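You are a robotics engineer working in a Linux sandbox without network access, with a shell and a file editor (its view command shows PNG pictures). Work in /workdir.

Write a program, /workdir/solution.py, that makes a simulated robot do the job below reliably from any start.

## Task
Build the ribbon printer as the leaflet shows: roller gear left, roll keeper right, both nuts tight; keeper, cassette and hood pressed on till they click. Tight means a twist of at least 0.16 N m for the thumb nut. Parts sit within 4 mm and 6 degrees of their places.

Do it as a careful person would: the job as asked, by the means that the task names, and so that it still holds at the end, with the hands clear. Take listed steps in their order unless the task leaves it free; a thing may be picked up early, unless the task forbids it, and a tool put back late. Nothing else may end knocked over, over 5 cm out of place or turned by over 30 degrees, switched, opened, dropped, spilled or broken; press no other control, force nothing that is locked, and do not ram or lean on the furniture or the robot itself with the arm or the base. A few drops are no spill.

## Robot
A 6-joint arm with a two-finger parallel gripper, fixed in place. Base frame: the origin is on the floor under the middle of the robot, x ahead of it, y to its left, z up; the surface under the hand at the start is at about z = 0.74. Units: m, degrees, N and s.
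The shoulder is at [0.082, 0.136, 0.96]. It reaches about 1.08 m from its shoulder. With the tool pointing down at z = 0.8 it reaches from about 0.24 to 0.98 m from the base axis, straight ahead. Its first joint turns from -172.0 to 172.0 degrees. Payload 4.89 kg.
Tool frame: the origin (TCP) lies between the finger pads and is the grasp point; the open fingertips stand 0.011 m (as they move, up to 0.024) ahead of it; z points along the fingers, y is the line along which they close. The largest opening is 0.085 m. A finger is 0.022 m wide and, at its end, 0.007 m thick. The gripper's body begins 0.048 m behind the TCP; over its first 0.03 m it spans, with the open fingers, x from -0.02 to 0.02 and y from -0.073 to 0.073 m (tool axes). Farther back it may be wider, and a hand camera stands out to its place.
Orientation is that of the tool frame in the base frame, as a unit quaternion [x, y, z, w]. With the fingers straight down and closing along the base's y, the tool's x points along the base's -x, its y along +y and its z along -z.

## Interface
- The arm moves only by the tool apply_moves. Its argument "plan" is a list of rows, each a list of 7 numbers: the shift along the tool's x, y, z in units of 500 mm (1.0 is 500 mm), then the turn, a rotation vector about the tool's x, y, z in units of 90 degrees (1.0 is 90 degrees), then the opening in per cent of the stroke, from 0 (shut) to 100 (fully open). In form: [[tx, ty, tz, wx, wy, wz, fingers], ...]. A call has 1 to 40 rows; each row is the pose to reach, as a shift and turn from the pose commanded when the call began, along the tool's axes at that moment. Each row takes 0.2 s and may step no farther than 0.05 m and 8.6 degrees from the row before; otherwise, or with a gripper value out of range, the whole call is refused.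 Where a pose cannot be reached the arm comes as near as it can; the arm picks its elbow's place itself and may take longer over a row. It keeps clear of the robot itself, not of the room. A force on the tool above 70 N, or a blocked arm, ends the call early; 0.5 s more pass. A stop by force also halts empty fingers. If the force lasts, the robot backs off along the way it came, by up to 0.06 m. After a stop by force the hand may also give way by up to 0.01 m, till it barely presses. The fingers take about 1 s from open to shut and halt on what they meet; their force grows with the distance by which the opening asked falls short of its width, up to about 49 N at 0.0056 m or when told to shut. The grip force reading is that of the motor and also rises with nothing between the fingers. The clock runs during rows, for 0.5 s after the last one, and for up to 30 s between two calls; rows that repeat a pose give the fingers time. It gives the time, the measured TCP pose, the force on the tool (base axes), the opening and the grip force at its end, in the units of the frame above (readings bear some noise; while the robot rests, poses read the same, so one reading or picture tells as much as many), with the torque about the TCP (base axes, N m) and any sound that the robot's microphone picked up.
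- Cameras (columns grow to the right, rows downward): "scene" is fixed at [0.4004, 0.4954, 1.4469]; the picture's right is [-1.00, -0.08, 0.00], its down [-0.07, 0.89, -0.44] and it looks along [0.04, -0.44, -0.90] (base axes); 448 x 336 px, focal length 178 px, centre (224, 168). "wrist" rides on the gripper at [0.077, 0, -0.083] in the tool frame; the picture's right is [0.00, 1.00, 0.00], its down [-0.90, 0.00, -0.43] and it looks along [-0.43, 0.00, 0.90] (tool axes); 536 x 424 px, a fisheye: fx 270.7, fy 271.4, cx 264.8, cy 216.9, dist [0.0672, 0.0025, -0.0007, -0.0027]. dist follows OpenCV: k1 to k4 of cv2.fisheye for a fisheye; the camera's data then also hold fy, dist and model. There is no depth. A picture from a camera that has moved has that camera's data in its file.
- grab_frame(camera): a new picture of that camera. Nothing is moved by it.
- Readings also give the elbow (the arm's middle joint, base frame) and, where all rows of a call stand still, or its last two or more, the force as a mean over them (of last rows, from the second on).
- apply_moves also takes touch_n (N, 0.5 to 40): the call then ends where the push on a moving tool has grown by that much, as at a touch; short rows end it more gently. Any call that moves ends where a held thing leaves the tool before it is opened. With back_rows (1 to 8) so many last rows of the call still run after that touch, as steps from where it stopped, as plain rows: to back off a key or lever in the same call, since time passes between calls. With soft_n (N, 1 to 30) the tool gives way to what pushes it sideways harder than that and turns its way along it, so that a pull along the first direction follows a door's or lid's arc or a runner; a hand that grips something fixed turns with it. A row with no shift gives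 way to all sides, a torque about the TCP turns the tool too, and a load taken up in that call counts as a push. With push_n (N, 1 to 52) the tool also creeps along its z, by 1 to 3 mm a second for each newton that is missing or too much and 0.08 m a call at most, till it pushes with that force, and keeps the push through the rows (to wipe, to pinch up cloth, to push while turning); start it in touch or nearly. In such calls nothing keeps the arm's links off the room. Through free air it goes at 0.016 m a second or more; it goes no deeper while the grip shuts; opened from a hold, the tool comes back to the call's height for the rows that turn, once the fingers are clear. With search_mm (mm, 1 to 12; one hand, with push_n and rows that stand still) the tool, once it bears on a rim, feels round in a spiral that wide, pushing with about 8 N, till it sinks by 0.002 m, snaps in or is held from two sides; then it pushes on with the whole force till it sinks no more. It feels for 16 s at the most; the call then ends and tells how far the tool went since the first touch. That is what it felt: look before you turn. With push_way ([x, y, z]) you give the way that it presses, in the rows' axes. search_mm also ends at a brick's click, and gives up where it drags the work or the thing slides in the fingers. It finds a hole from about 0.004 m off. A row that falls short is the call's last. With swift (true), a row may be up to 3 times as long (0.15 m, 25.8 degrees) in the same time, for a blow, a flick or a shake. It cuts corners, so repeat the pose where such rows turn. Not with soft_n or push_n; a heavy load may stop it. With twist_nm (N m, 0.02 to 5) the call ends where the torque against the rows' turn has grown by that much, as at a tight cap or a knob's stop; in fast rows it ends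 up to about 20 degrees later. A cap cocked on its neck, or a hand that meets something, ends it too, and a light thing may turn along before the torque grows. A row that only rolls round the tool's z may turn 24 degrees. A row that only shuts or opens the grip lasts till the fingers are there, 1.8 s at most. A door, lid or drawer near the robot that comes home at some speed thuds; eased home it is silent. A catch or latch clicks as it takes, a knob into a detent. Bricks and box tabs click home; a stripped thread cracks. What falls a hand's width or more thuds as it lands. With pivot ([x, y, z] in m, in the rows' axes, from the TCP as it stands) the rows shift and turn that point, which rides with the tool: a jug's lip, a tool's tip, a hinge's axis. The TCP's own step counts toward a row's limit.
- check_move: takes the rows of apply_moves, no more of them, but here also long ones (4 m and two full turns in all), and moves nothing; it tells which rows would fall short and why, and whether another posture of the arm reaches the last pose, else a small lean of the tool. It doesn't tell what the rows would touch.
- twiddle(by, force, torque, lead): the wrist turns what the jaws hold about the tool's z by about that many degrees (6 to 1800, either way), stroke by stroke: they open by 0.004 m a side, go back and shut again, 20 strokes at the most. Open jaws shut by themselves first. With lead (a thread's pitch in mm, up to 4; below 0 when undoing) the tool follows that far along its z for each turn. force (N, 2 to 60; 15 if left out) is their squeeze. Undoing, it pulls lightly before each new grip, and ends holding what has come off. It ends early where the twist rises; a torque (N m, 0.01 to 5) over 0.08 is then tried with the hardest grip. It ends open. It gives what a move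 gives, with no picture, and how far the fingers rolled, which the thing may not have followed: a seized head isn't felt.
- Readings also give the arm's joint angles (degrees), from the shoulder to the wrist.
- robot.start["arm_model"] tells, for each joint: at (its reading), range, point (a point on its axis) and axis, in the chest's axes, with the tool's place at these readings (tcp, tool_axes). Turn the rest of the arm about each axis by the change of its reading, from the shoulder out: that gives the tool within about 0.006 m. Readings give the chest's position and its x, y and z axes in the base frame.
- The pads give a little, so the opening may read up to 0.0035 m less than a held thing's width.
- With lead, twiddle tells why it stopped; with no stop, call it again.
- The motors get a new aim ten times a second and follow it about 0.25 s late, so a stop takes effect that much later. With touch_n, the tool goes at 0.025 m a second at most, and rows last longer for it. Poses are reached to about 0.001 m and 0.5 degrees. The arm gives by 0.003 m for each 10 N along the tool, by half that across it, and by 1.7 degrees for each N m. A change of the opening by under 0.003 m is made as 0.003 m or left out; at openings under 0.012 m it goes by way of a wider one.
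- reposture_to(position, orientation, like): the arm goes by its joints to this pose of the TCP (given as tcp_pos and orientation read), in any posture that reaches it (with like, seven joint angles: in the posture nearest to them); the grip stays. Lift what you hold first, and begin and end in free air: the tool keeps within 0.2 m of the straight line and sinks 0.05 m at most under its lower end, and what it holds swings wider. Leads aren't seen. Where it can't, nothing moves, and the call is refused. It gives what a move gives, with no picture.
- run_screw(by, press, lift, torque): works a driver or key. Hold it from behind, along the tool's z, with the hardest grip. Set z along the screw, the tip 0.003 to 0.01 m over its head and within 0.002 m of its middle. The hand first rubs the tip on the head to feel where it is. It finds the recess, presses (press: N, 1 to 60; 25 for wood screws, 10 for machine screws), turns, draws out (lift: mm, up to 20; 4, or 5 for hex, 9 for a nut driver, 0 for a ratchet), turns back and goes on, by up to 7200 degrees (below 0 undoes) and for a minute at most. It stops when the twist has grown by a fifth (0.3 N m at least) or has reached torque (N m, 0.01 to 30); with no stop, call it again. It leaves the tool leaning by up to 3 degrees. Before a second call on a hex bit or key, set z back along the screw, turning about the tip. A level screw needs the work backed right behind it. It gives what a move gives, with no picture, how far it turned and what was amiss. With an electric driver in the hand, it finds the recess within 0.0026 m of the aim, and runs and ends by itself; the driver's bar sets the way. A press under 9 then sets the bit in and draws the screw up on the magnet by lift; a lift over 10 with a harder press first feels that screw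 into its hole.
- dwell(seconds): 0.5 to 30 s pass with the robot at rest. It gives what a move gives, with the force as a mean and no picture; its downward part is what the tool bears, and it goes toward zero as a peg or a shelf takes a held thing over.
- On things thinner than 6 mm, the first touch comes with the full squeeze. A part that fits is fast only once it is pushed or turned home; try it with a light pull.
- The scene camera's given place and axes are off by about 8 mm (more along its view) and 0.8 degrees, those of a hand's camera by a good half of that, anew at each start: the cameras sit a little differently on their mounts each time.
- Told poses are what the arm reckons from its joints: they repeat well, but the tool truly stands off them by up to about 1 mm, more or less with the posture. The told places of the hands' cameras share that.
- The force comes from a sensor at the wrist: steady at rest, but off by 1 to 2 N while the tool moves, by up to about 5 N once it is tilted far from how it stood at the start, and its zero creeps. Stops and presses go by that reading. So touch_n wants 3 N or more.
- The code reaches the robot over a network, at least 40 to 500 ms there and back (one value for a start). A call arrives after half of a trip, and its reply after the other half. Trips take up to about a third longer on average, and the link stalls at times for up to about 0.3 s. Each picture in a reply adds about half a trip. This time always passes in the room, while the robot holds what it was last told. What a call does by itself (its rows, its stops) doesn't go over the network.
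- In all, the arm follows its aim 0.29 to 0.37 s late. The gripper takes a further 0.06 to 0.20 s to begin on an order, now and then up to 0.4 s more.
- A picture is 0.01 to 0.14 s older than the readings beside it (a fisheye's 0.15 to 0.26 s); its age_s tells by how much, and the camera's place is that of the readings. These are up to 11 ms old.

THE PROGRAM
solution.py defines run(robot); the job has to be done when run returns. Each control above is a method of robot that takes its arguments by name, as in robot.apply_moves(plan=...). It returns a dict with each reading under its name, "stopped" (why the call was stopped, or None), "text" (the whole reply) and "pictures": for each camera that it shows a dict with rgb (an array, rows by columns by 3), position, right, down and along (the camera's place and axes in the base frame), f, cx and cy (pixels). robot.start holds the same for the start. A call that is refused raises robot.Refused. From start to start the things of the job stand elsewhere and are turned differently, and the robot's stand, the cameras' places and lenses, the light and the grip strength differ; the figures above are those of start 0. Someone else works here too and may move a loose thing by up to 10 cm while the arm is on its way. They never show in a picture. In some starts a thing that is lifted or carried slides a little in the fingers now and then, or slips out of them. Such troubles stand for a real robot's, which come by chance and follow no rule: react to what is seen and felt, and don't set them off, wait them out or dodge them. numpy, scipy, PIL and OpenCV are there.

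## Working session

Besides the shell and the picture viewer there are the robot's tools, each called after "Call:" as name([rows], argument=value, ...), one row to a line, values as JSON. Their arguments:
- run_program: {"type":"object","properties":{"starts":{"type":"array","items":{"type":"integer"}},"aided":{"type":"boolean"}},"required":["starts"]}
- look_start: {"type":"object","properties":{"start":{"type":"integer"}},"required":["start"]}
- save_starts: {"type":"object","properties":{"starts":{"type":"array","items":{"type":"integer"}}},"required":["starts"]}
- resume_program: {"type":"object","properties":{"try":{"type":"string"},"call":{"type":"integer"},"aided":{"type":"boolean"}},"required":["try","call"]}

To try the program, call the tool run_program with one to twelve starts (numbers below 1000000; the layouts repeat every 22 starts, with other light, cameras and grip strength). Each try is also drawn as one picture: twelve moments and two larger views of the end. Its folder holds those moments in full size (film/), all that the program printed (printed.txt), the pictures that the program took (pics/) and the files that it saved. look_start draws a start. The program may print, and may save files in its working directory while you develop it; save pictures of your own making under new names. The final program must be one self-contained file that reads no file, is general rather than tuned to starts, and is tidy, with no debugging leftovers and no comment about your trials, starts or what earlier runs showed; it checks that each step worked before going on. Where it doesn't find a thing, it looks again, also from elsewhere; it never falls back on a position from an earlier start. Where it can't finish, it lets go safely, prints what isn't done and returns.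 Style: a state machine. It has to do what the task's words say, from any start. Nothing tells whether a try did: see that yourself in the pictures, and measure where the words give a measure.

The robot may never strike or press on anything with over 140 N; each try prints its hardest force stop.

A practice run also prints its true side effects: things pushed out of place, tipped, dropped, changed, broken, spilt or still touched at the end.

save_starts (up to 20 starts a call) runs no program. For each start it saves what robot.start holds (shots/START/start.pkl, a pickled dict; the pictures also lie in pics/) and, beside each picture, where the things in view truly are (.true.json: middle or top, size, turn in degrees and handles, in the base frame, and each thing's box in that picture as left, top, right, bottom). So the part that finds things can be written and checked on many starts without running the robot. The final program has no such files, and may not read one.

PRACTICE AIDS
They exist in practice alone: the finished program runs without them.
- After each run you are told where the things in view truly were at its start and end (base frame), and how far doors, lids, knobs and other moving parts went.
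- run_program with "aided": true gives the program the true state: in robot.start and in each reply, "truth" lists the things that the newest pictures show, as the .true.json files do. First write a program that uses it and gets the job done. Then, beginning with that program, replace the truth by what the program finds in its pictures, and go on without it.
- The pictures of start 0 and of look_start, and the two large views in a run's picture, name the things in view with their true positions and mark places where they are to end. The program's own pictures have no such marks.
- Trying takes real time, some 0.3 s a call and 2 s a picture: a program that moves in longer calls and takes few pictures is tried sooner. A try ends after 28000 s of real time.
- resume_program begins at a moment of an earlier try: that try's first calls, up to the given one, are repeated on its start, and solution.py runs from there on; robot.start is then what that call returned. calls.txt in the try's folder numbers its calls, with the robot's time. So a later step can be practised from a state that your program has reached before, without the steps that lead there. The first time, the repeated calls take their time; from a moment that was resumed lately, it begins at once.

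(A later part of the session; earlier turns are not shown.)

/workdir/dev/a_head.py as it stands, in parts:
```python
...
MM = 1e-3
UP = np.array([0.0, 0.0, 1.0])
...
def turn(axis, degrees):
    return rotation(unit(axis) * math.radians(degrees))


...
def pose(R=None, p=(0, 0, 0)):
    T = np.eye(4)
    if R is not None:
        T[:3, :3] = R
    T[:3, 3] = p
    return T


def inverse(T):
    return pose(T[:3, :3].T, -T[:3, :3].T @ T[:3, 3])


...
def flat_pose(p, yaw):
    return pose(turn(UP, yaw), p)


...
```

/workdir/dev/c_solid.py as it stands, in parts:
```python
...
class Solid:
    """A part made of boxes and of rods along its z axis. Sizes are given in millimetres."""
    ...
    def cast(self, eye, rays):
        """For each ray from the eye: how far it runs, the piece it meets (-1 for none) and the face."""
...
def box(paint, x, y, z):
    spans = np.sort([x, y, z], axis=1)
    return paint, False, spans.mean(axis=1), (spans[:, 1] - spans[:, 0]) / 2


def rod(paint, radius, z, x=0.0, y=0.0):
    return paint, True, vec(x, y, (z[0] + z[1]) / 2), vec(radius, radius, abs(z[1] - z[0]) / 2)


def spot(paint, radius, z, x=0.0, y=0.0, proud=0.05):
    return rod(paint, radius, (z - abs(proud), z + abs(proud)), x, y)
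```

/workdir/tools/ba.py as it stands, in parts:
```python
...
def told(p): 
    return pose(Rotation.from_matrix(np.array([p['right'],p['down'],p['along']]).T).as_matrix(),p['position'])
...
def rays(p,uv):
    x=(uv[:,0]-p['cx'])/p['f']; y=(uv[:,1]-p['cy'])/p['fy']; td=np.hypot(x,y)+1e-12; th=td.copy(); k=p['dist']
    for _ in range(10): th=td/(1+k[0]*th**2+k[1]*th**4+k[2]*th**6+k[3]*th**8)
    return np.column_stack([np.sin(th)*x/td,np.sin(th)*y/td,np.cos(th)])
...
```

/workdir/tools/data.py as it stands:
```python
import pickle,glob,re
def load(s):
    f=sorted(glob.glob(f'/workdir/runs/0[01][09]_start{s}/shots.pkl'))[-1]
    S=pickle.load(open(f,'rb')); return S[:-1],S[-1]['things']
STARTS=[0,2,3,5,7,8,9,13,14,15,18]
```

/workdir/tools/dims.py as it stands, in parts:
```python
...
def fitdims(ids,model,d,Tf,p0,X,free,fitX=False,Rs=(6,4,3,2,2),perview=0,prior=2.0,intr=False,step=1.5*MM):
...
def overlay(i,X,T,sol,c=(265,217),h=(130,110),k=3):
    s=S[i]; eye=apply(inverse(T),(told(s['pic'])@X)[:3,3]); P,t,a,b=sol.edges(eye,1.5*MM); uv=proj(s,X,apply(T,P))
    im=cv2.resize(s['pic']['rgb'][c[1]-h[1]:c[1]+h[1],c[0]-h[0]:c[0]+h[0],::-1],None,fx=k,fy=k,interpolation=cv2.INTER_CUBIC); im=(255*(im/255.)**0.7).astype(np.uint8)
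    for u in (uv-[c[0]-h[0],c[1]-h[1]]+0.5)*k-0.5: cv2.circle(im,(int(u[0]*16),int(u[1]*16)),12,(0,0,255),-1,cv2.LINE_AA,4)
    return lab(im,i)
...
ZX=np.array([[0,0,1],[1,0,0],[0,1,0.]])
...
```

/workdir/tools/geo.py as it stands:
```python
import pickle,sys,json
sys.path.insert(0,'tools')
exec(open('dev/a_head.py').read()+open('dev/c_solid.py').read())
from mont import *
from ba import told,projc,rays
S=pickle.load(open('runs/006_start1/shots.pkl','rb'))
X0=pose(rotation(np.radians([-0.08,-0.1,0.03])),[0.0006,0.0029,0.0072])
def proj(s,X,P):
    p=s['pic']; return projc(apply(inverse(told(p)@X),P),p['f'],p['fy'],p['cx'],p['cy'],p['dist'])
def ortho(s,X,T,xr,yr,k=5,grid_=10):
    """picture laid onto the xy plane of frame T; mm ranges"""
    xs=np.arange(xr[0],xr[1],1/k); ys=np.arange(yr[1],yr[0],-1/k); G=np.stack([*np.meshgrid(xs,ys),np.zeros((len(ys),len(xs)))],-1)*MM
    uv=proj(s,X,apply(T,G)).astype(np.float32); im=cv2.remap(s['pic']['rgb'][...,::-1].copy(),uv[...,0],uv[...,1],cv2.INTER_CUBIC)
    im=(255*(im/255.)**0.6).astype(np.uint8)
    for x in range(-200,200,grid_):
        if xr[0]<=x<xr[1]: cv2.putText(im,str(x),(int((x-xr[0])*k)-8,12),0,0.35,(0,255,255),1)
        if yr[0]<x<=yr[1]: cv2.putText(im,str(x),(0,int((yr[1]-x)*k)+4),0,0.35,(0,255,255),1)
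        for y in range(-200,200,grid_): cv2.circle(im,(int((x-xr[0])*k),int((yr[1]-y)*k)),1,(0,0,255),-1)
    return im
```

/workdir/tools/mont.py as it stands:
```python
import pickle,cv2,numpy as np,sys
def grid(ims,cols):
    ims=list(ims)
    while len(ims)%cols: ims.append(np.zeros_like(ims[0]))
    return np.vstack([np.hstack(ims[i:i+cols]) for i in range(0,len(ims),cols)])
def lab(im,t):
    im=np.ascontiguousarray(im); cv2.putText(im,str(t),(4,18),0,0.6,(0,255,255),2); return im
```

View /workdir/out/a.png

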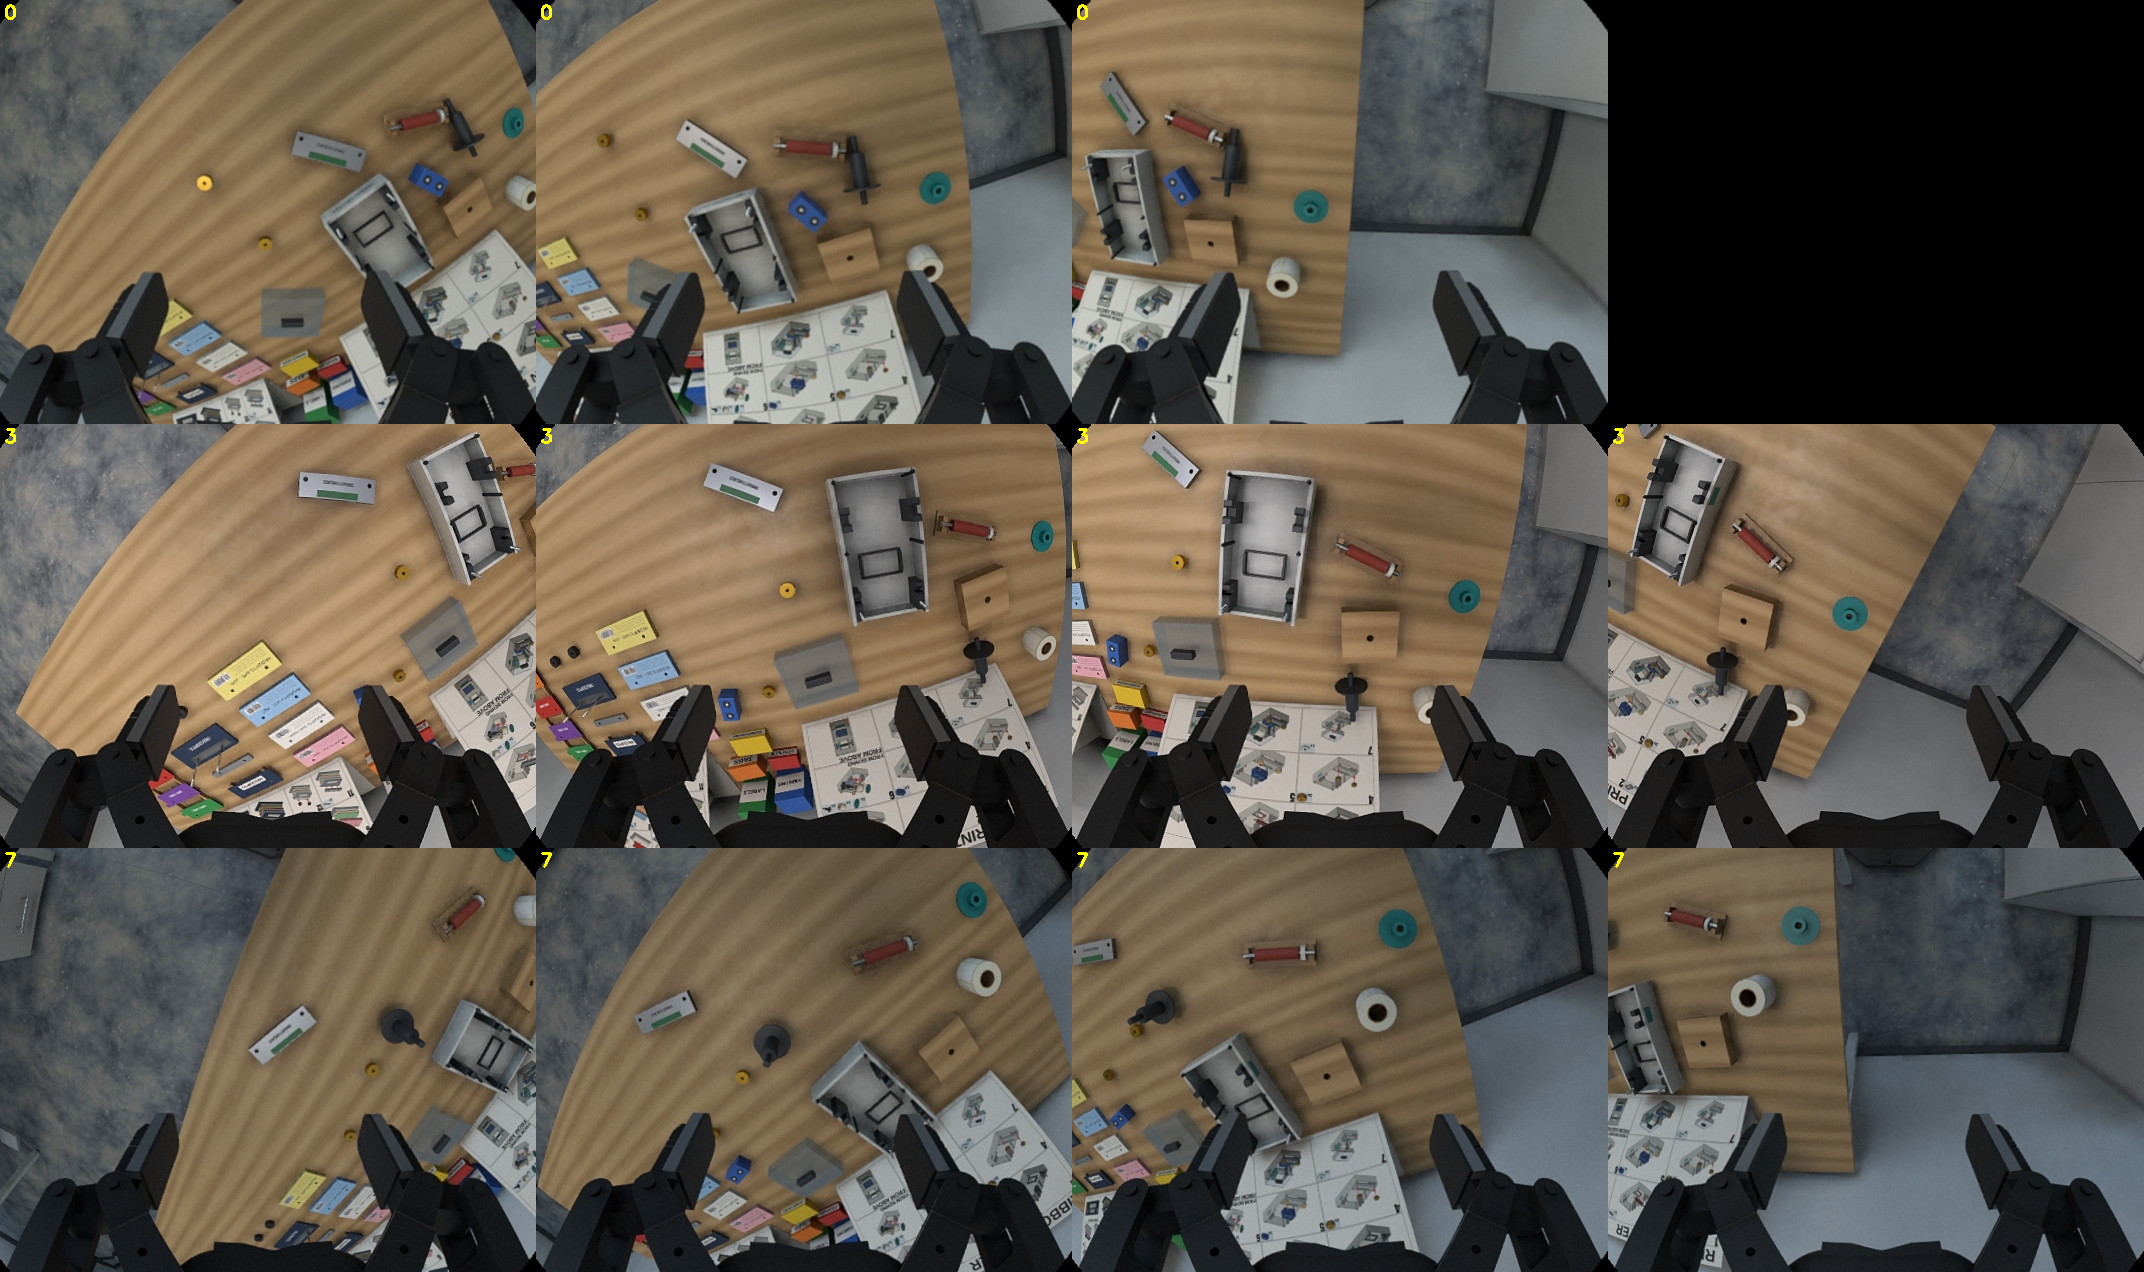

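```bash
cd /workdir && python - <<'E'
import sys; sys.path.insert(0,'tools')
from data import *; from mont import *
def crop(x,k=1): return cv2.resize(x['pic']['rgb'][40:330,110:420,::-1],None,fx=k,fy=k)
ims=[]
for s in STARTS:
    S,th=load(s)
    ims+= [lab(crop(x),s) for x in S if x['name']=='roll spindle']
cv2.imwrite('out/a.png',grid(ims,6))
ims=[]
for s in STARTS:
    S,th=load(s)
    ims+= [lab(crop(x),s) for x in S if x['name'] in('print head','roll hood')]
cv2.imwrite('out/b.png',grid(ims,6))
E
```

```text
(no output)
```

View /workdir/out/a.png

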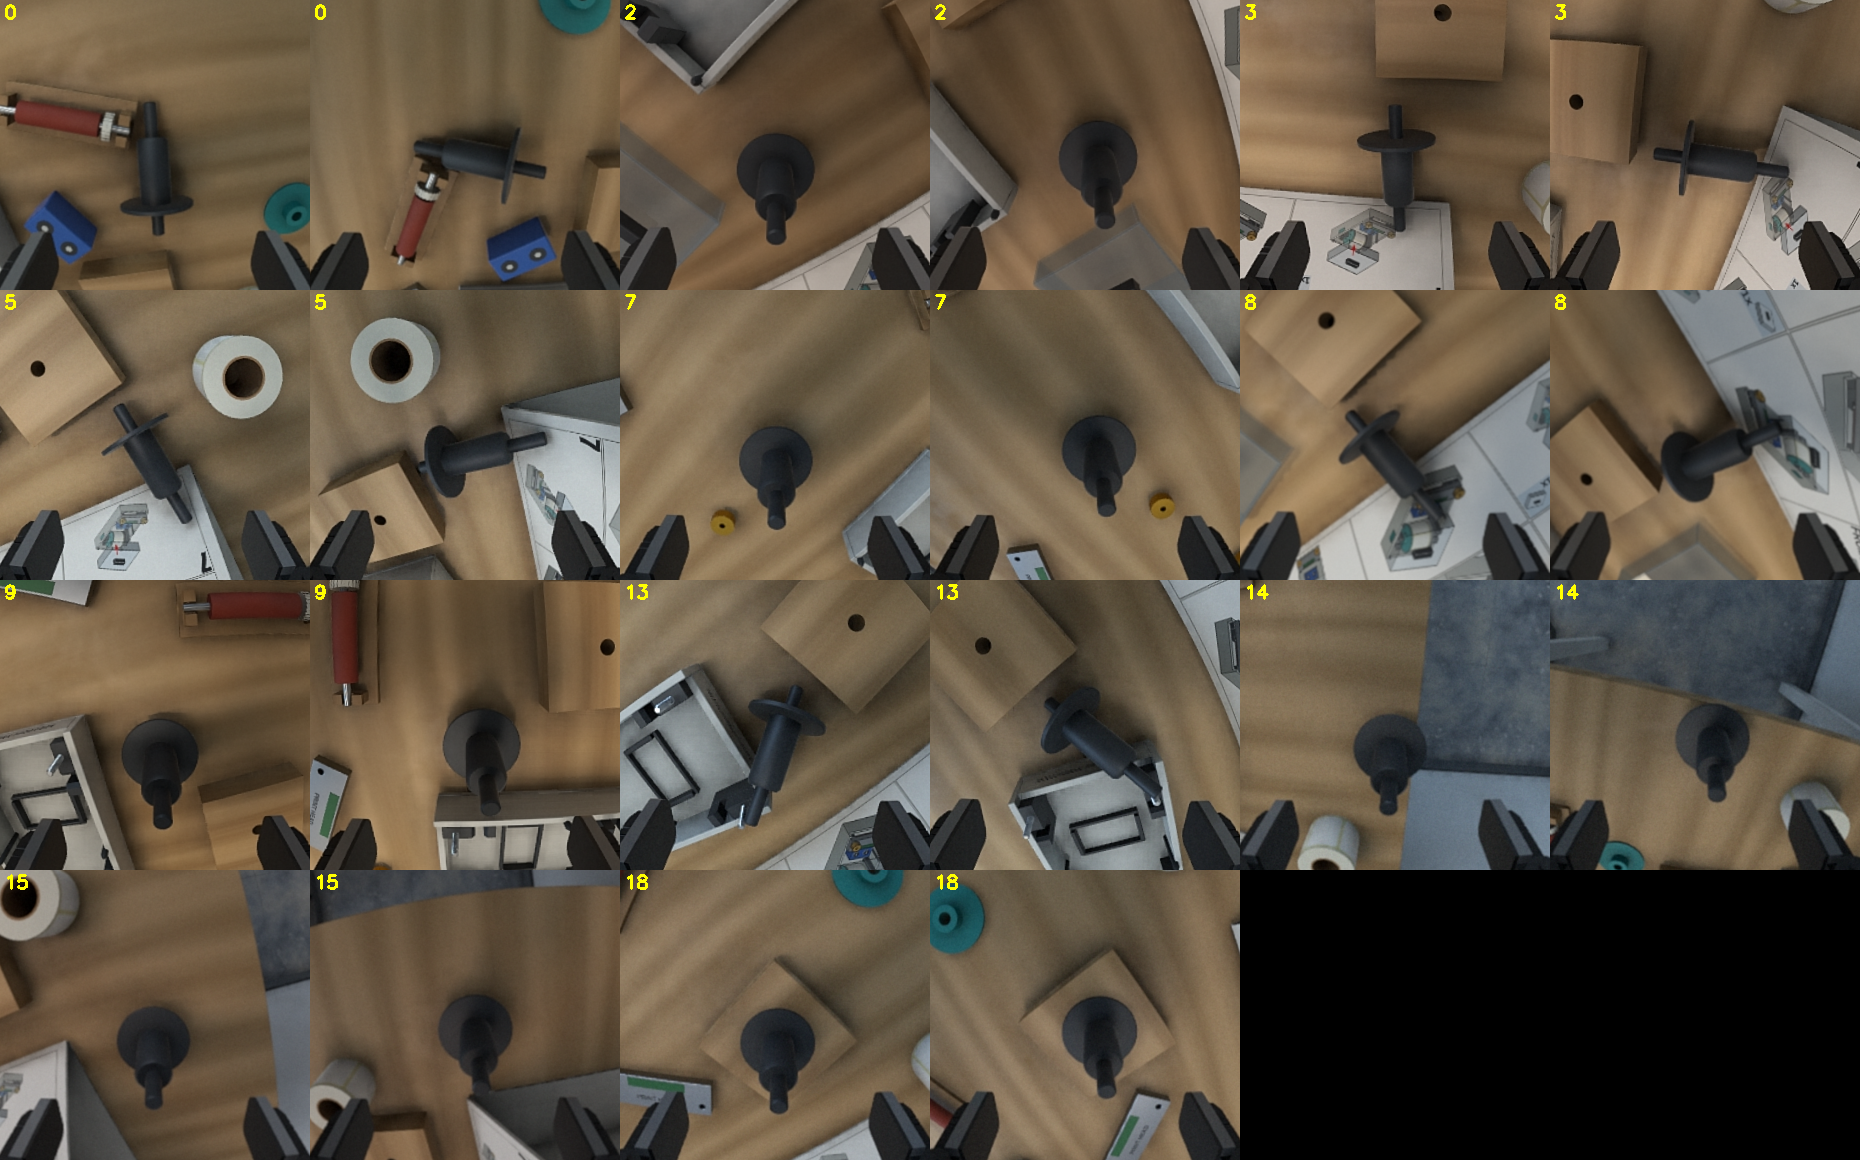

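View /workdir/out/b.png

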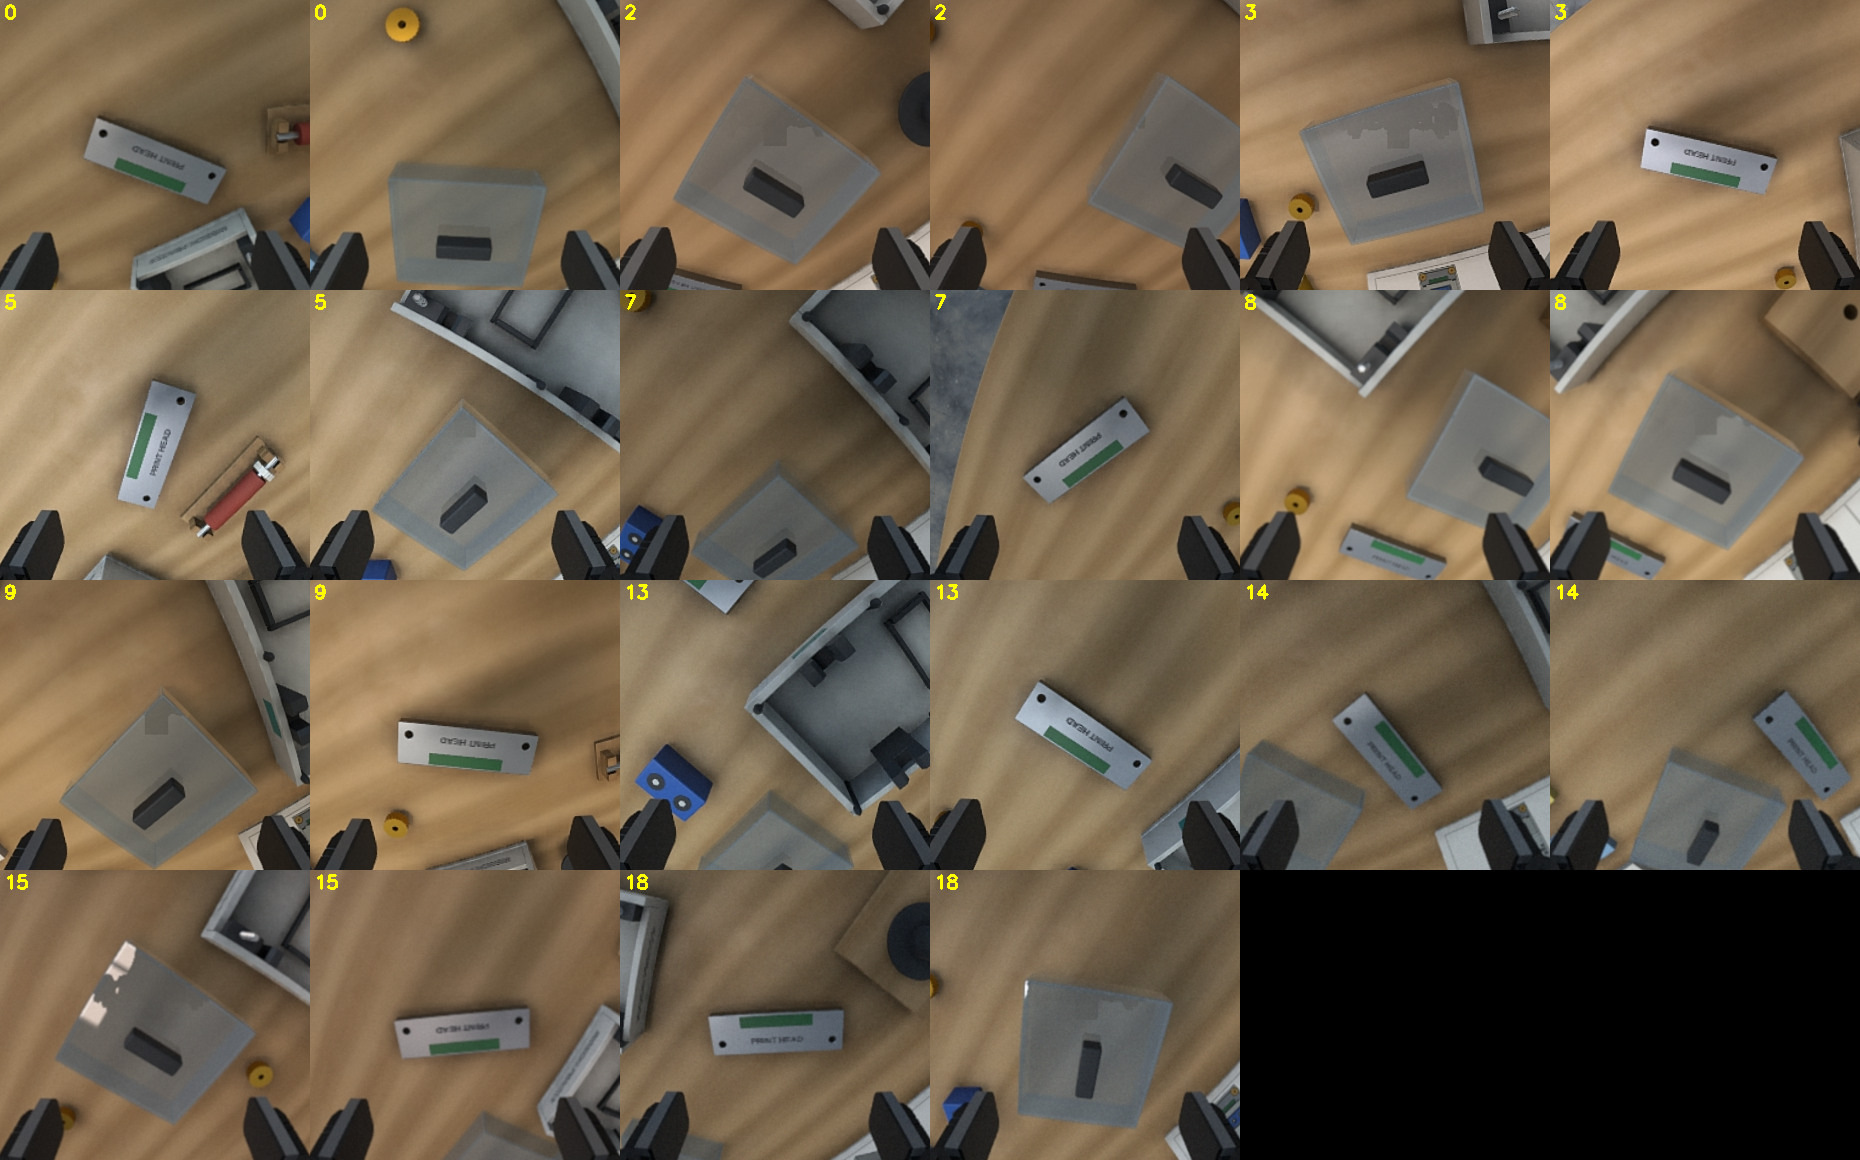

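```bash
cd /workdir && cat > /tmp/a.py <<'E'
exec(open('tools/dims.py').read())
t=[t for t in S[18]['truth'] if t['name']=='platen roller'][0]; print(t)
r=[t for t in S[18]['truth'] if t['name']=='roller rest'][0]; print(r)
Tf=lambda p: pose(turn(UP,p[3])@ZX,np.array(p[:3])*MM)
d=dict(r=8.9,r0=-31.5,r1=33.8,gr=9.7,g0=-39.5,g1=-33.5,sr=3,l0=-52,l1=52)
def roller(d): return Solid(rod('red',d['r'],(d['r0'],d['r1'])),rod('white',d['gr'],(d['g0'],d['g1'])),rod('steel',d['sr'],(d['l0'],d['l1'])))
dd,pp,_,_=fitdims([18,19,20,21],roller,d,Tf,[*(np.array(t['centre'])*1000),t['yaw']],X0,['r','r0','r1','gr','g0','g1'],Rs=(5,4,3,2))
ims=[overlay(i,X0,Tf(pp),roller(dd),h=(130,110),k=3) for i in (18,19,20,21)]
cv2.imwrite('out/a.png',grid(ims,2))
E
python /tmp/a.py
```

```text
{'name': 'platen roller', 'centre': [0.337, 0.595, 0.759], 'size': [0.104, 0.019, 0.019], 'yaw': 23.0, 'tilt': 9, 'foot_top_z': [0.748, 0.77]}
{'name': 'roller rest', 'centre': [0.337, 0.596, 0.751], 'size': [0.108, 0.04, 0.022], 'yaw': 23.0, 'tilt': 0, 'foot_top_z': [0.74, 0.762]}
{'r': 8.87, 'r0': -33.22, 'r1': 33.5, 'gr': 10.13, 'g0': -39.31, 'g1': -33.13} [337.85 594.09 758.91  23.42] rms 0.302
```

View /workdir/out/a.png

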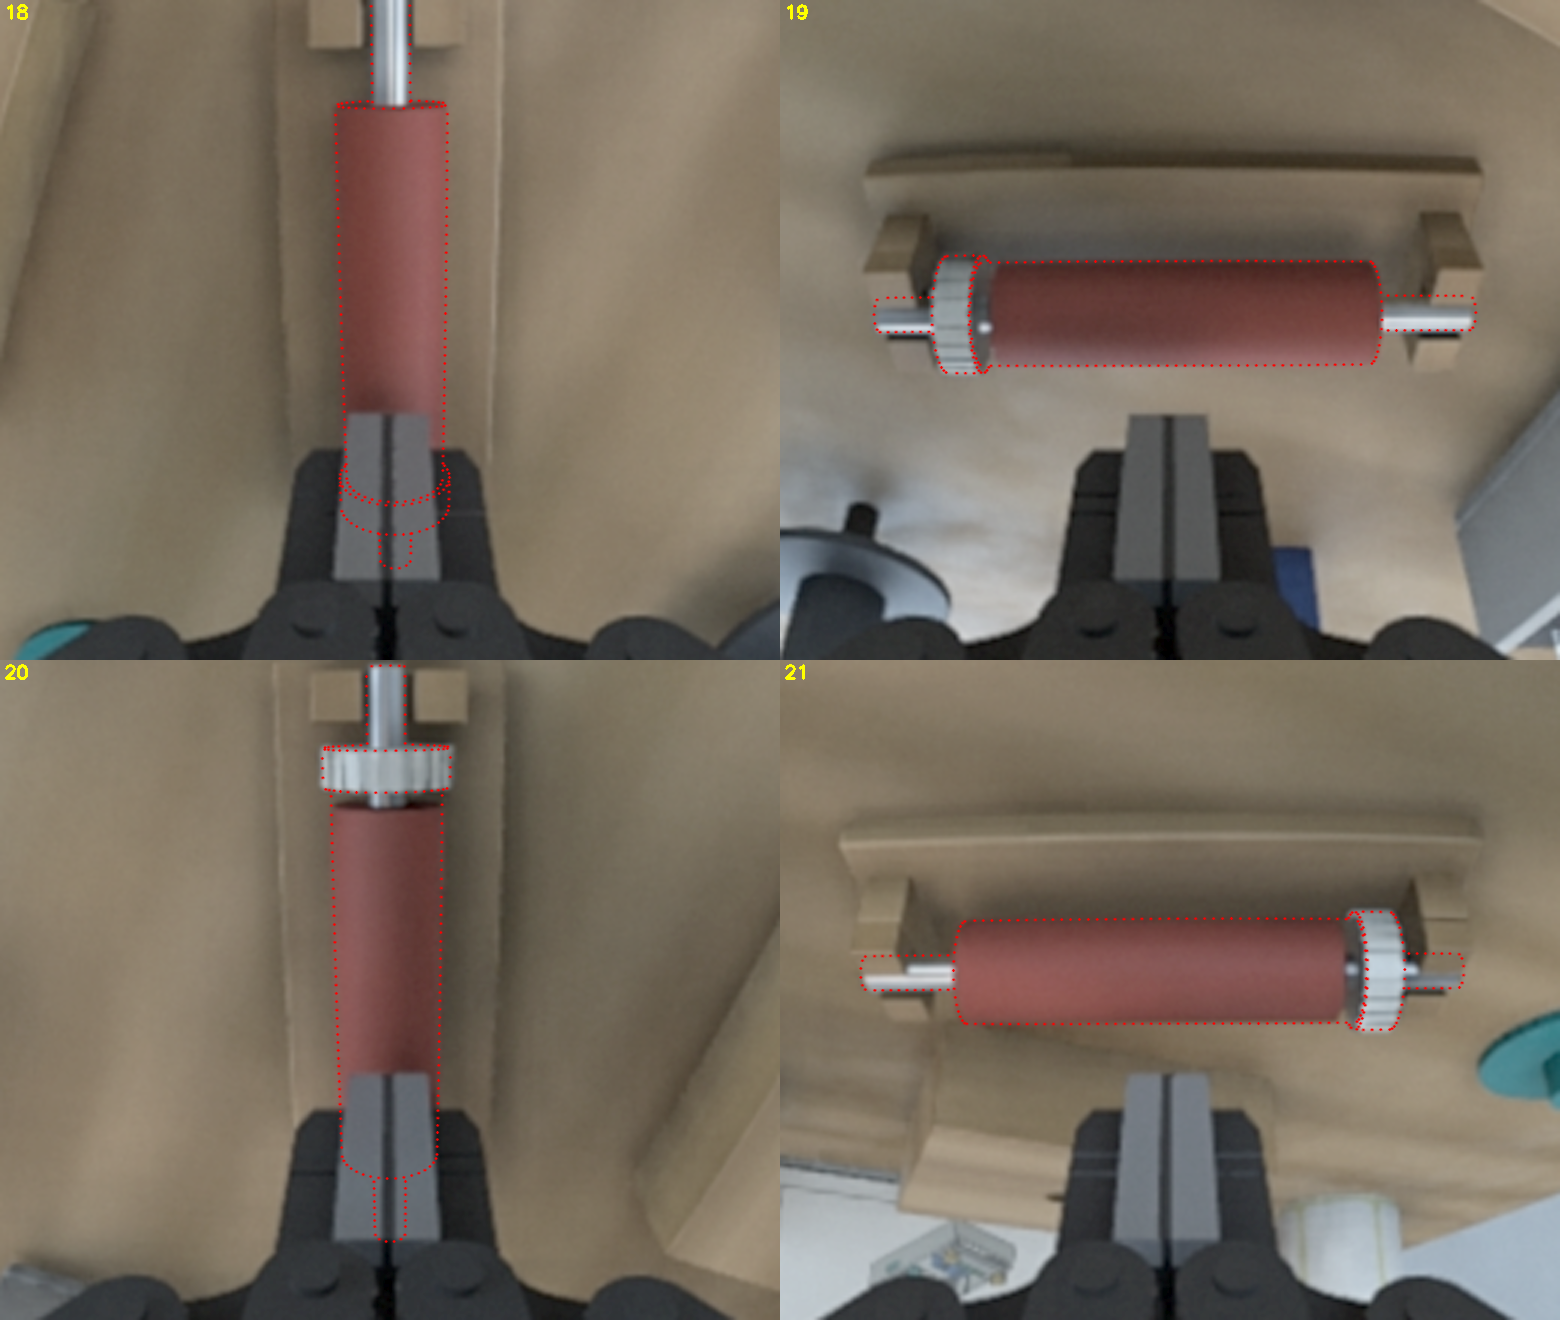

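```bash
cd /workdir && cat > dev/d_parts.py <<'E'


# ---------------------------------------------------------------- the kit

def body_pieces():
    pieces = [box("shell", (-60, 60), (-105, 105), (2, 8)),
              box("shell", (-60, 60), (99, 105), (2, 45)),
              box("shell", (-60, 60), (-105, -99), (2, 33.7))]
    for s in (-1, 1):
        x = (42 * s, 54 * s)
        pieces += [box("shell", (54 * s, 60 * s), (-105, 105), (2, 45)),
                   box("dark", x, (-98.7, -72.5), (8, 45)), box("dark", x, (-72.5, -65.2), (8, 28.2)),
                   box("dark", x, (-65.2, -56), (8, 45)),
                   box("dark", x, (32.3, 42.5), (8, 57.8)), box("dark", x, (42.5, 53.9), (8, 39)),
                   box("dark", x, (53.9, 64.1), (8, 57.8)),
                   rod("steel", 2.8, (45, 67.5), STUD[0] * s, STUD[1]),
                   rod("dark", 2.8, (8, 50), 53.55 * s, 2.65), rod("dark", 2.8, (8, 50), 53.55 * s, 98.75),
                   box("dark", (28.6 * s, 33 * s), (-45.8, -5.8), (8, 15)),
                   box("dark", (-33, 33), (-25.8 + 16.8 * s, -25.8 + 20 * s), (8, 15))]
    return pieces


STUD = (46.9, -88.0)
SHAPES = {
    "body": Solid(*body_pieces()),
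    "roller": Solid(rod("red", 8.9, (-30, 33.5)), rod("white", 10, (-39.3, -33.2)), rod("steel", 3, (-52, 52))),
    "rest": Solid(box("wood", (-54, 54), (-20, 20), (0, 4)),
                  box("wood", (-53, -44), (-12, 12), (4, 22)), box("wood", (44, 53), (-12, 12), (4, 22))),
    "head": Solid(box("steel", (-56, 56), (-17.85, 17.85), (0, 11)), box("green", (-30, 30), (6, 16), (10.95, 11.05)),
                  spot("hole", 3.2, 11, -47, -7.8), spot("hole", 3.2, 11, 47, -7.8)),
    "nut": Solid(rod("brass", 11.5, (4, 15)), rod("brass", 7, (0, 4)), spot("hole", 2.8, 15)),
    "cassette": Solid(box("blue", (-27.5, 27.5), (-15.75, 15.75), (0, 32)),
                      *[spot("dark", 8, 32, x) for x in (-14, 14)],
                      *[spot("white", 2.9, 32, x, proud=0.1) for x in (-14, 14)]),
    "block": Solid(box("wood", (-45, 45), (-45, 45), (0, 28)), spot("hole", 5.75, 28)),
    "spindle": Solid(rod("dark", 4.9, (0, 24)), rod("dark", 29, (24, 27)), rod("dark", 12, (27, 75)),
                     rod("dark", 4.9, (75, 104))),
    "roll": Solid(rod("white", 27, (0, 49)), spot("hole", 12.7, 49)),
    "keeper": Solid(rod("teal", 29, (0, 3)), rod("teal", 11, (3, 14)), spot("hole", 5.25, 14)),
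    "hood": Solid(box("glass", (-60, 60), (-54.5, 54.5), (0, 35)), box("dark", (-24, 24), (-7, 7), (35, 49))),
}
E
cat > tools/truthpose.py <<'E'
NAMES={'printer body':'body','platen roller':'roller','roller rest':'rest','print head':'head','thumb nut':'nut','ribbon cassette':'cassette','spindle block':'block','roll spindle':'spindle','blank label roll':'roll','roll keeper':'keeper','roll hood':'hood'}
ZX_=np.array([[0,0,1],[1,0,0],[0,1,0.]])
def truth_pose(t):
    n=NAMES.get(t['name']); c=np.array(t['centre'])
    if n is None: return None,None
    if n=='roller': return n,pose(turn(UP,t['yaw'])@ZX_,c)
    if n=='spindle' and t['tilt']>5: return n,None
    return n,flat_pose(c-UP*t['size'][2]/2,t['yaw'])
E
cat > /tmp/a.py <<'E'
import sys; sys.path.insert(0,'tools')
exec(open('dev/a_head.py').read()+open('dev/c_solid.py').read()+open('dev/d_parts.py').read()+open('tools/truthpose.py').read())
from data import *; from ba import told,projc,rays; from mont import *
import collections
D=collections.defaultdict(list); W=[]
gy,gx=np.mgrid[0:424:2,0:536:2]; uv=np.column_stack([gx.ravel(),gy.ravel()]).astype(float)
for s in STARTS:
    S,th=load(s); R=rays(S[0]['pic'],uv); ws=[]
    for x in S:
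        p=x['pic']; im=np.log(cv2.GaussianBlur(p['rgb'].astype(np.float32),(0,0),0.8)[::2,::2]+4); E=told(p)
        F=np.stack([im.mean(2),im[...,0]-im[...,1],im[...,2]-im[...,1]],-1)
        w=(F[...,1]>0.05)&(F[...,1]<0.45)&(F[...,2]<-0.1)&(F[...,2]>-0.6)&(F[...,0]>3.6); ref=np.median(F[w],0); ws.append(np.r_[ref,w.mean()]); F=F-ref
        best=np.full(len(uv),np.inf); pa=np.full(len(uv),'wood',object)
        for t in th:
            n,T=truth_pose(t)
            if T is None: continue
            C=inverse(T)@E; d=R@C[:3,:3].T; near=np.linalg.norm(np.cross(d,-C[:3,3]),axis=1)<0.15
            l,k,f=SHAPES[n].cast(C[:3,3],d[near]); idx=np.where(near)[0]; m=l<best[idx]; best[idx[m]]=l[m]; pa[idx[m]]=[n+'.'+q for q in SHAPES[n].paints[k[m]]]
        pa=pa.reshape(gx.shape)
        for q in set(pa.ravel()):
            m=(pa==q); m[115:]=0
            if q=='wood': m&=w
            m=ndimage.binary_erosion(m,iterations=2)
            if m.sum()>3: D[q].append((s,F[m][np.random.permutation(m.sum())[:200]]))
    ws=np.array(ws); print(s,ws.mean(0).round(2),ws.std(0).round(2))
for q in sorted(D):
    A=np.vstack([a for s,a in D[q]]); print('%-16s'%q,len(A),*[np.percentile(A[:,i],[3,25,50,75,97]).round(2) for i in range(3)])
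pickle.dump(dict(D),open('out/paints.pkl','wb'))
E
python /tmp/a.py
```

```text
0 [ 4.62  0.18 -0.32  0.55] [0.07 0.   0.01 0.1 ]
2 [ 4.61  0.24 -0.32  0.56] [0.08 0.   0.   0.08]
3 [ 4.74  0.21 -0.3   0.53] [0.1  0.   0.01 0.07]
5 [ 4.88  0.15 -0.26  0.52] [0.09 0.   0.01 0.08]
7 [ 4.57  0.16 -0.28  0.53] [0.07 0.   0.01 0.12]
8 [ 4.81  0.18 -0.3   0.51] [0.09 0.   0.01 0.1 ]
9 [ 4.73  0.21 -0.35  0.58] [0.1  0.   0.01 0.11]
13 [ 4.7   0.13 -0.25  0.51] [0.07 0.   0.01 0.1 ]
14 [ 4.62  0.15 -0.26  0.48] [0.08 0.   0.01 0.12]
15 [ 4.63  0.21 -0.29  0.51] [0.08 0.01 0.01 0.08]
18 [ 4.63  0.16 -0.26  0.54] [0.05 0.   0.01 0.09]
block.hole       252 [-2.24 -1.71 -1.31 -0.31  0.08] [-0.01  0.02  0.07  0.12  0.26] [-0.37 -0.21 -0.12 -0.03  0.02]
block.wood       20061 [-0.87 -0.2  -0.02  0.09  0.28] [-0.02  0.01  0.02  0.04  0.11] [-0.17 -0.05 -0.02 -0.01  0.03]
body.dark        17150 [-1.69 -1.19 -1.   -0.67  0.05] [-0.31 -0.26 -0.23 -0.21 -0.17] [0.26 0.31 0.33 0.35 0.41]
body.shell       30373 [-0.7  -0.21  0.02  0.21  0.45] [-0.26 -0.2  -0.19 -0.17 -0.1 ] [0.17 0.26 0.27 0.29 0.33]
body.steel       399 [-1.06 -0.52 -0.15  0.1   0.44] [-0.28 -0.24 -0.22 -0.2  -0.11] [0.2  0.3  0.32 0.35 0.38]
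cassette.blue    5449 [-1.12 -0.82 -0.52 -0.28  0.03] [-0.73 -0.57 -0.47 -0.34 -0.07] [0.23 0.69 0.77 0.83 0.89]
cassette.dark    43 [-0.81 -0.46 -0.32 -0.06  0.56] [-0.74 -0.57 -0.36 -0.25 -0.2 ] [0.3  0.35 0.68 0.84 0.89]
head.green       2160 [-0.83 -0.54 -0.4  -0.24  0.2 ] [-0.87 -0.72 -0.63 -0.41 -0.04] [-0.09 -0.04  0.01  0.14  0.31]
head.steel       13289 [-0.77 -0.19  0.08  0.31  0.55] [-0.37 -0.24 -0.21 -0.19 -0.  ] [-0.01  0.31  0.33  0.36  0.41]
hood.dark        3476 [-1.26 -0.93 -0.75 -0.58 -0.06] [-0.25 -0.23 -0.22 -0.18 -0.12] [0.22 0.28 0.33 0.35 0.37]
hood.glass       10918 [-0.28 -0.14 -0.07 -0.01  0.12] [-0.23 -0.18 -0.16 -0.14 -0.08] [0.12 0.21 0.24 0.26 0.31]
keeper.hole      120 [-1.97 -1.59 -1.32 -0.61 -0.28] [-1.32 -0.99 -0.78 -0.46 -0.03] [-0.01  0.19  0.26  0.3   0.33]
keeper.teal      14246 [-0.99 -0.56 -0.44 -0.33 -0.11] [-1.57 -1.21 -1.1  -0.92 -0.27] [0.13 0.29 0.31 0.32 0.34]
nut.brass        4386 [-1.14 -0.57 -0.27 -0.05  0.4 ] [-0.12  0.04  0.07  0.1   0.28] [-1.46 -0.77 -0.71 -0.58  0.01]
rest.wood        16781 [-1.04 -0.6  -0.39 -0.22  0.04] [-0.13  0.01  0.03  0.05  0.13] [-0.13 -0.04  0.    0.03  0.23]
roll.hole        2533 [-2.81 -2.37 -1.82 -1.31  0.08] [-0.1   0.08  0.13  0.18  0.31] [-0.23 -0.12 -0.06  0.01  0.2 ]
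roll.white       9094 [-0.15  0.22  0.37  0.46  0.59] [-0.25 -0.2  -0.18 -0.17 -0.09] [0.1  0.22 0.23 0.27 0.33]
roller.red       12875 [-1.12 -0.72 -0.57 -0.44 -0.25] [0.05 0.48 0.53 0.58 0.64] [0.03 0.11 0.15 0.18 0.24]
roller.steel     9 [-0.77 -0.69 -0.31  0.34  0.48] [-0.18 -0.17 -0.16 -0.07 -0.03] [0.13 0.15 0.27 0.28 0.29]
roller.white     653 [-1.01 -0.34  0.08  0.34  0.53] [-0.22 -0.19 -0.17 -0.12  0.34] [0.03 0.22 0.25 0.27 0.3 ]
spindle.dark     7876 [-1.46 -1.12 -0.93 -0.75 -0.39] [-0.32 -0.26 -0.23 -0.2  -0.13] [0.23 0.32 0.35 0.38 0.42]
wood             38400 [-0.39 -0.12 -0.    0.09  0.22] [-0.03 -0.01 -0.    0.01  0.03] [-0.05 -0.01  0.01  0.02  0.06]
```

```bash
cd /workdir && python - <<'E'
import sys,glob,json; sys.path.insert(0,'tools')
from data import *
import numpy as np
S,th=load(0); p=S[3]['pic']; print({k:v for k,v in p.items() if k!='rgb'})
N={}
for s in STARTS:
    S,th=load(s)
    for x in S:
        for t in x['truth']: N.setdefault(t['name'],set()).add((tuple(t['size']),round(t['foot_top_z'][1],3)))
for k,v in N.items(): print(k,list(v)[:2])
S,th=load(9); A={}
for x in S:
    for t in x['truth']: A[(t['name'],tuple(t['centre']))]=t
for k in sorted(A): print(k,A[k]['yaw'],end='; ')
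st=pickle.load(open('shots/9/start.pkl','rb')); print(); print(st['arm_model']); print(st['tcp_pos'],st['orientation'],{k:v for k,v in st['pictures']['wrist'].items() if k!='rgb'})
E
ls runs/010_start9/film | head -20
```

```text
{'position': array([0.4969, 0.4337, 0.9578]), 'right': array([-0.7028,  0.7114,  0.0023]), 'down': array([0.6451, 0.6359, 0.4236]), 'along': array([ 0.2998,  0.2992, -0.9059]), 'f': 270.7, 'cx': 264.8, 'cy': 216.9, 'fy': 271.4, 'dist': array([ 0.0672,  0.0025, -0.0007, -0.0027]), 'model': 'fisheye', 'age_s': 0.167}
printer body [((0.12, 0.21, 0.068), 0.808)]
roll spindle [((0.058, 0.058, 0.104), 0.848), ((0.058, 0.058, 0.104), 0.823)]
blank label roll [((0.054, 0.054, 0.049), 0.789)]
platen roller [((0.104, 0.019, 0.019), 0.77)]
print head [((0.112, 0.036, 0.011), 0.751)]
roll keeper [((0.058, 0.058, 0.014), 0.754)]
ribbon cassette [((0.056, 0.032, 0.032), 0.772)]
roll hood [((0.12, 0.109, 0.049), 0.789)]
thumb nut [((0.023, 0.023, 0.015), 0.755)]
roller rest [((0.108, 0.04, 0.022), 0.762)]
spindle block [((0.09, 0.09, 0.028), 0.768)]
leaflet [((0.42, 0.193, 0.265), 1.005)]
staple carton [((0.064, 0.04, 0.03), 0.77)]
rubber band carton [((0.08, 0.05, 0.026), 0.766)]
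ribbon carton [((0.07, 0.06, 0.09), 0.83)]
receipt wad [((0.13, 0.055, 0.012), 0.752)]
index tab carton [((0.075, 0.045, 0.04), 0.78)]
label carton [((0.066, 0.066, 0.11), 0.85)]
post nut [((0.025, 0.025, 0.016), 0.756)]
('blank label roll', (0.837, 0.004, 0.764)) -86.0; ('index tab carton', (0.998, -0.65, 0.76)) -86.0; ('leaflet', (1.014, -0.227, 0.873)) -88.0; ('platen roller', (0.627, -0.092, 0.759)) -100.0; ('print head', (0.549, -0.244, 0.745)) -124.0; ('printer body', (0.771, -0.306, 0.774)) -95.0; ('receipt wad', (0.622, -0.74, 0.746)) -92.0; ('receipt wad', (0.707, -0.74, 0.746)) -91.0; ('receipt wad', (0.792, -0.74, 0.746)) -88.0; ('receipt wad', (0.877, -0.74, 0.746)) -89.0; ('ribbon carton', (1.08, -0.565, 0.785)) -87.0; ('ribbon cassette', (0.587, -0.499, 0.756)) 154.0; ('roll hood', (0.825, -0.474, 0.764)) -77.0; ('roll keeper', (0.68, 0.046, 0.747)) -13.0; ('roll spindle', (0.715, -0.187, 0.792)) 8.0; ('roller rest', (0.627, -0.092, 0.751)) -100.0; ('rubber band carton', (0.932, -0.61, 0.753)) -93.0; ('spindle block', (0.81, -0.12, 0.754)) -90.0; ('staple carton', (1.0, -0.56, 0.755)) -96.0; ('thumb nut', (0.429, -0.475, 0.747)) 25.0; ('thumb nut', (0.589, -0.34, 0.747)) 176.0; 
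{'at': [9.61, 5.14, 0.0, 99.28, 104.41, 89.98, 9.62], 'range': [[-170.0, 170.0], [-95.0, 112.0], [0.0, 0.0], [2.0, 164.0], [-66.0, 273.0], [-170.0, 170.0], [-175.0, 175.0]], 'point': [[0.06, 0.0, 0.0], [0.037, 0.1361, 0.0], [0.037, 0.1361, 0.0], [0.0964, 0.0133, 0.4233], [0.4707, 0.0767, 0.3257], [0.4495, 0.2019, 0.3257], [0.5481, 0.2186, 0.2257]], 'axis': [[0.0, 0.0, 1.0], [-0.167, 0.986, 0.0], [0.0, 0.0, 0.0], [-0.167, 0.986, 0.0], [0.167, -0.986, 0.0], [-0.986, -0.167, 0.0001], [-0.0002, 0.0003, -1.0]], 'slides': [False, False, False, False, False, False, False], 'tcp': [0.548, 0.2186, 0.0837], 'tool_axes': [[-1.0, 0.0002, 0.0002], [0.0002, 1.0, 0.0003], [-0.0002, 0.0003, -1.0]]}
[0.5479, 0.2187, 1.0436] [0.0, 1.0, 0.0, 0.0] {'position': array([0.471 , 0.2196, 1.1266]), 'right': array([-6.e-04,  1.e+00,  8.e-04]), 'down': array([9.028e-01, 2.000e-04, 4.300e-01]), 'along': array([ 0.43  ,  0.001 , -0.9028]), 'f': 270.7, 'cx': 264.8, 'cy': 216.9, 'fy': 271.4, 'dist': array([ 0.0672,  0.0025, -0.0007, -0.0027]), 'model': 'fisheye', 'age_s': 0.176}
00_0s.png
01_6s.png
02_11s.png
03_16s.png
04_23s.png
05_30s.png
06_44s.png
07_50s.png
08_56s.png
09_63s.png
10_69s.png
11_70s.png
```

```bash
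cd /workdir && python - <<'E'
import sys,glob; sys.path.insert(0,'tools')
from mont import *
f=sorted(glob.glob('runs/010_start9/film/*.png')); ims=[cv2.imread(f[i]) for i in (3,7)]; print(ims[0].shape)
f=sorted(glob.glob('runs/010_start2/film/*.png')); ims+=[cv2.imread(f[i]) for i in (3,7)]
cv2.imwrite('out/a.png',grid(ims,2))
E
```

```text
(400, 640, 3)
```

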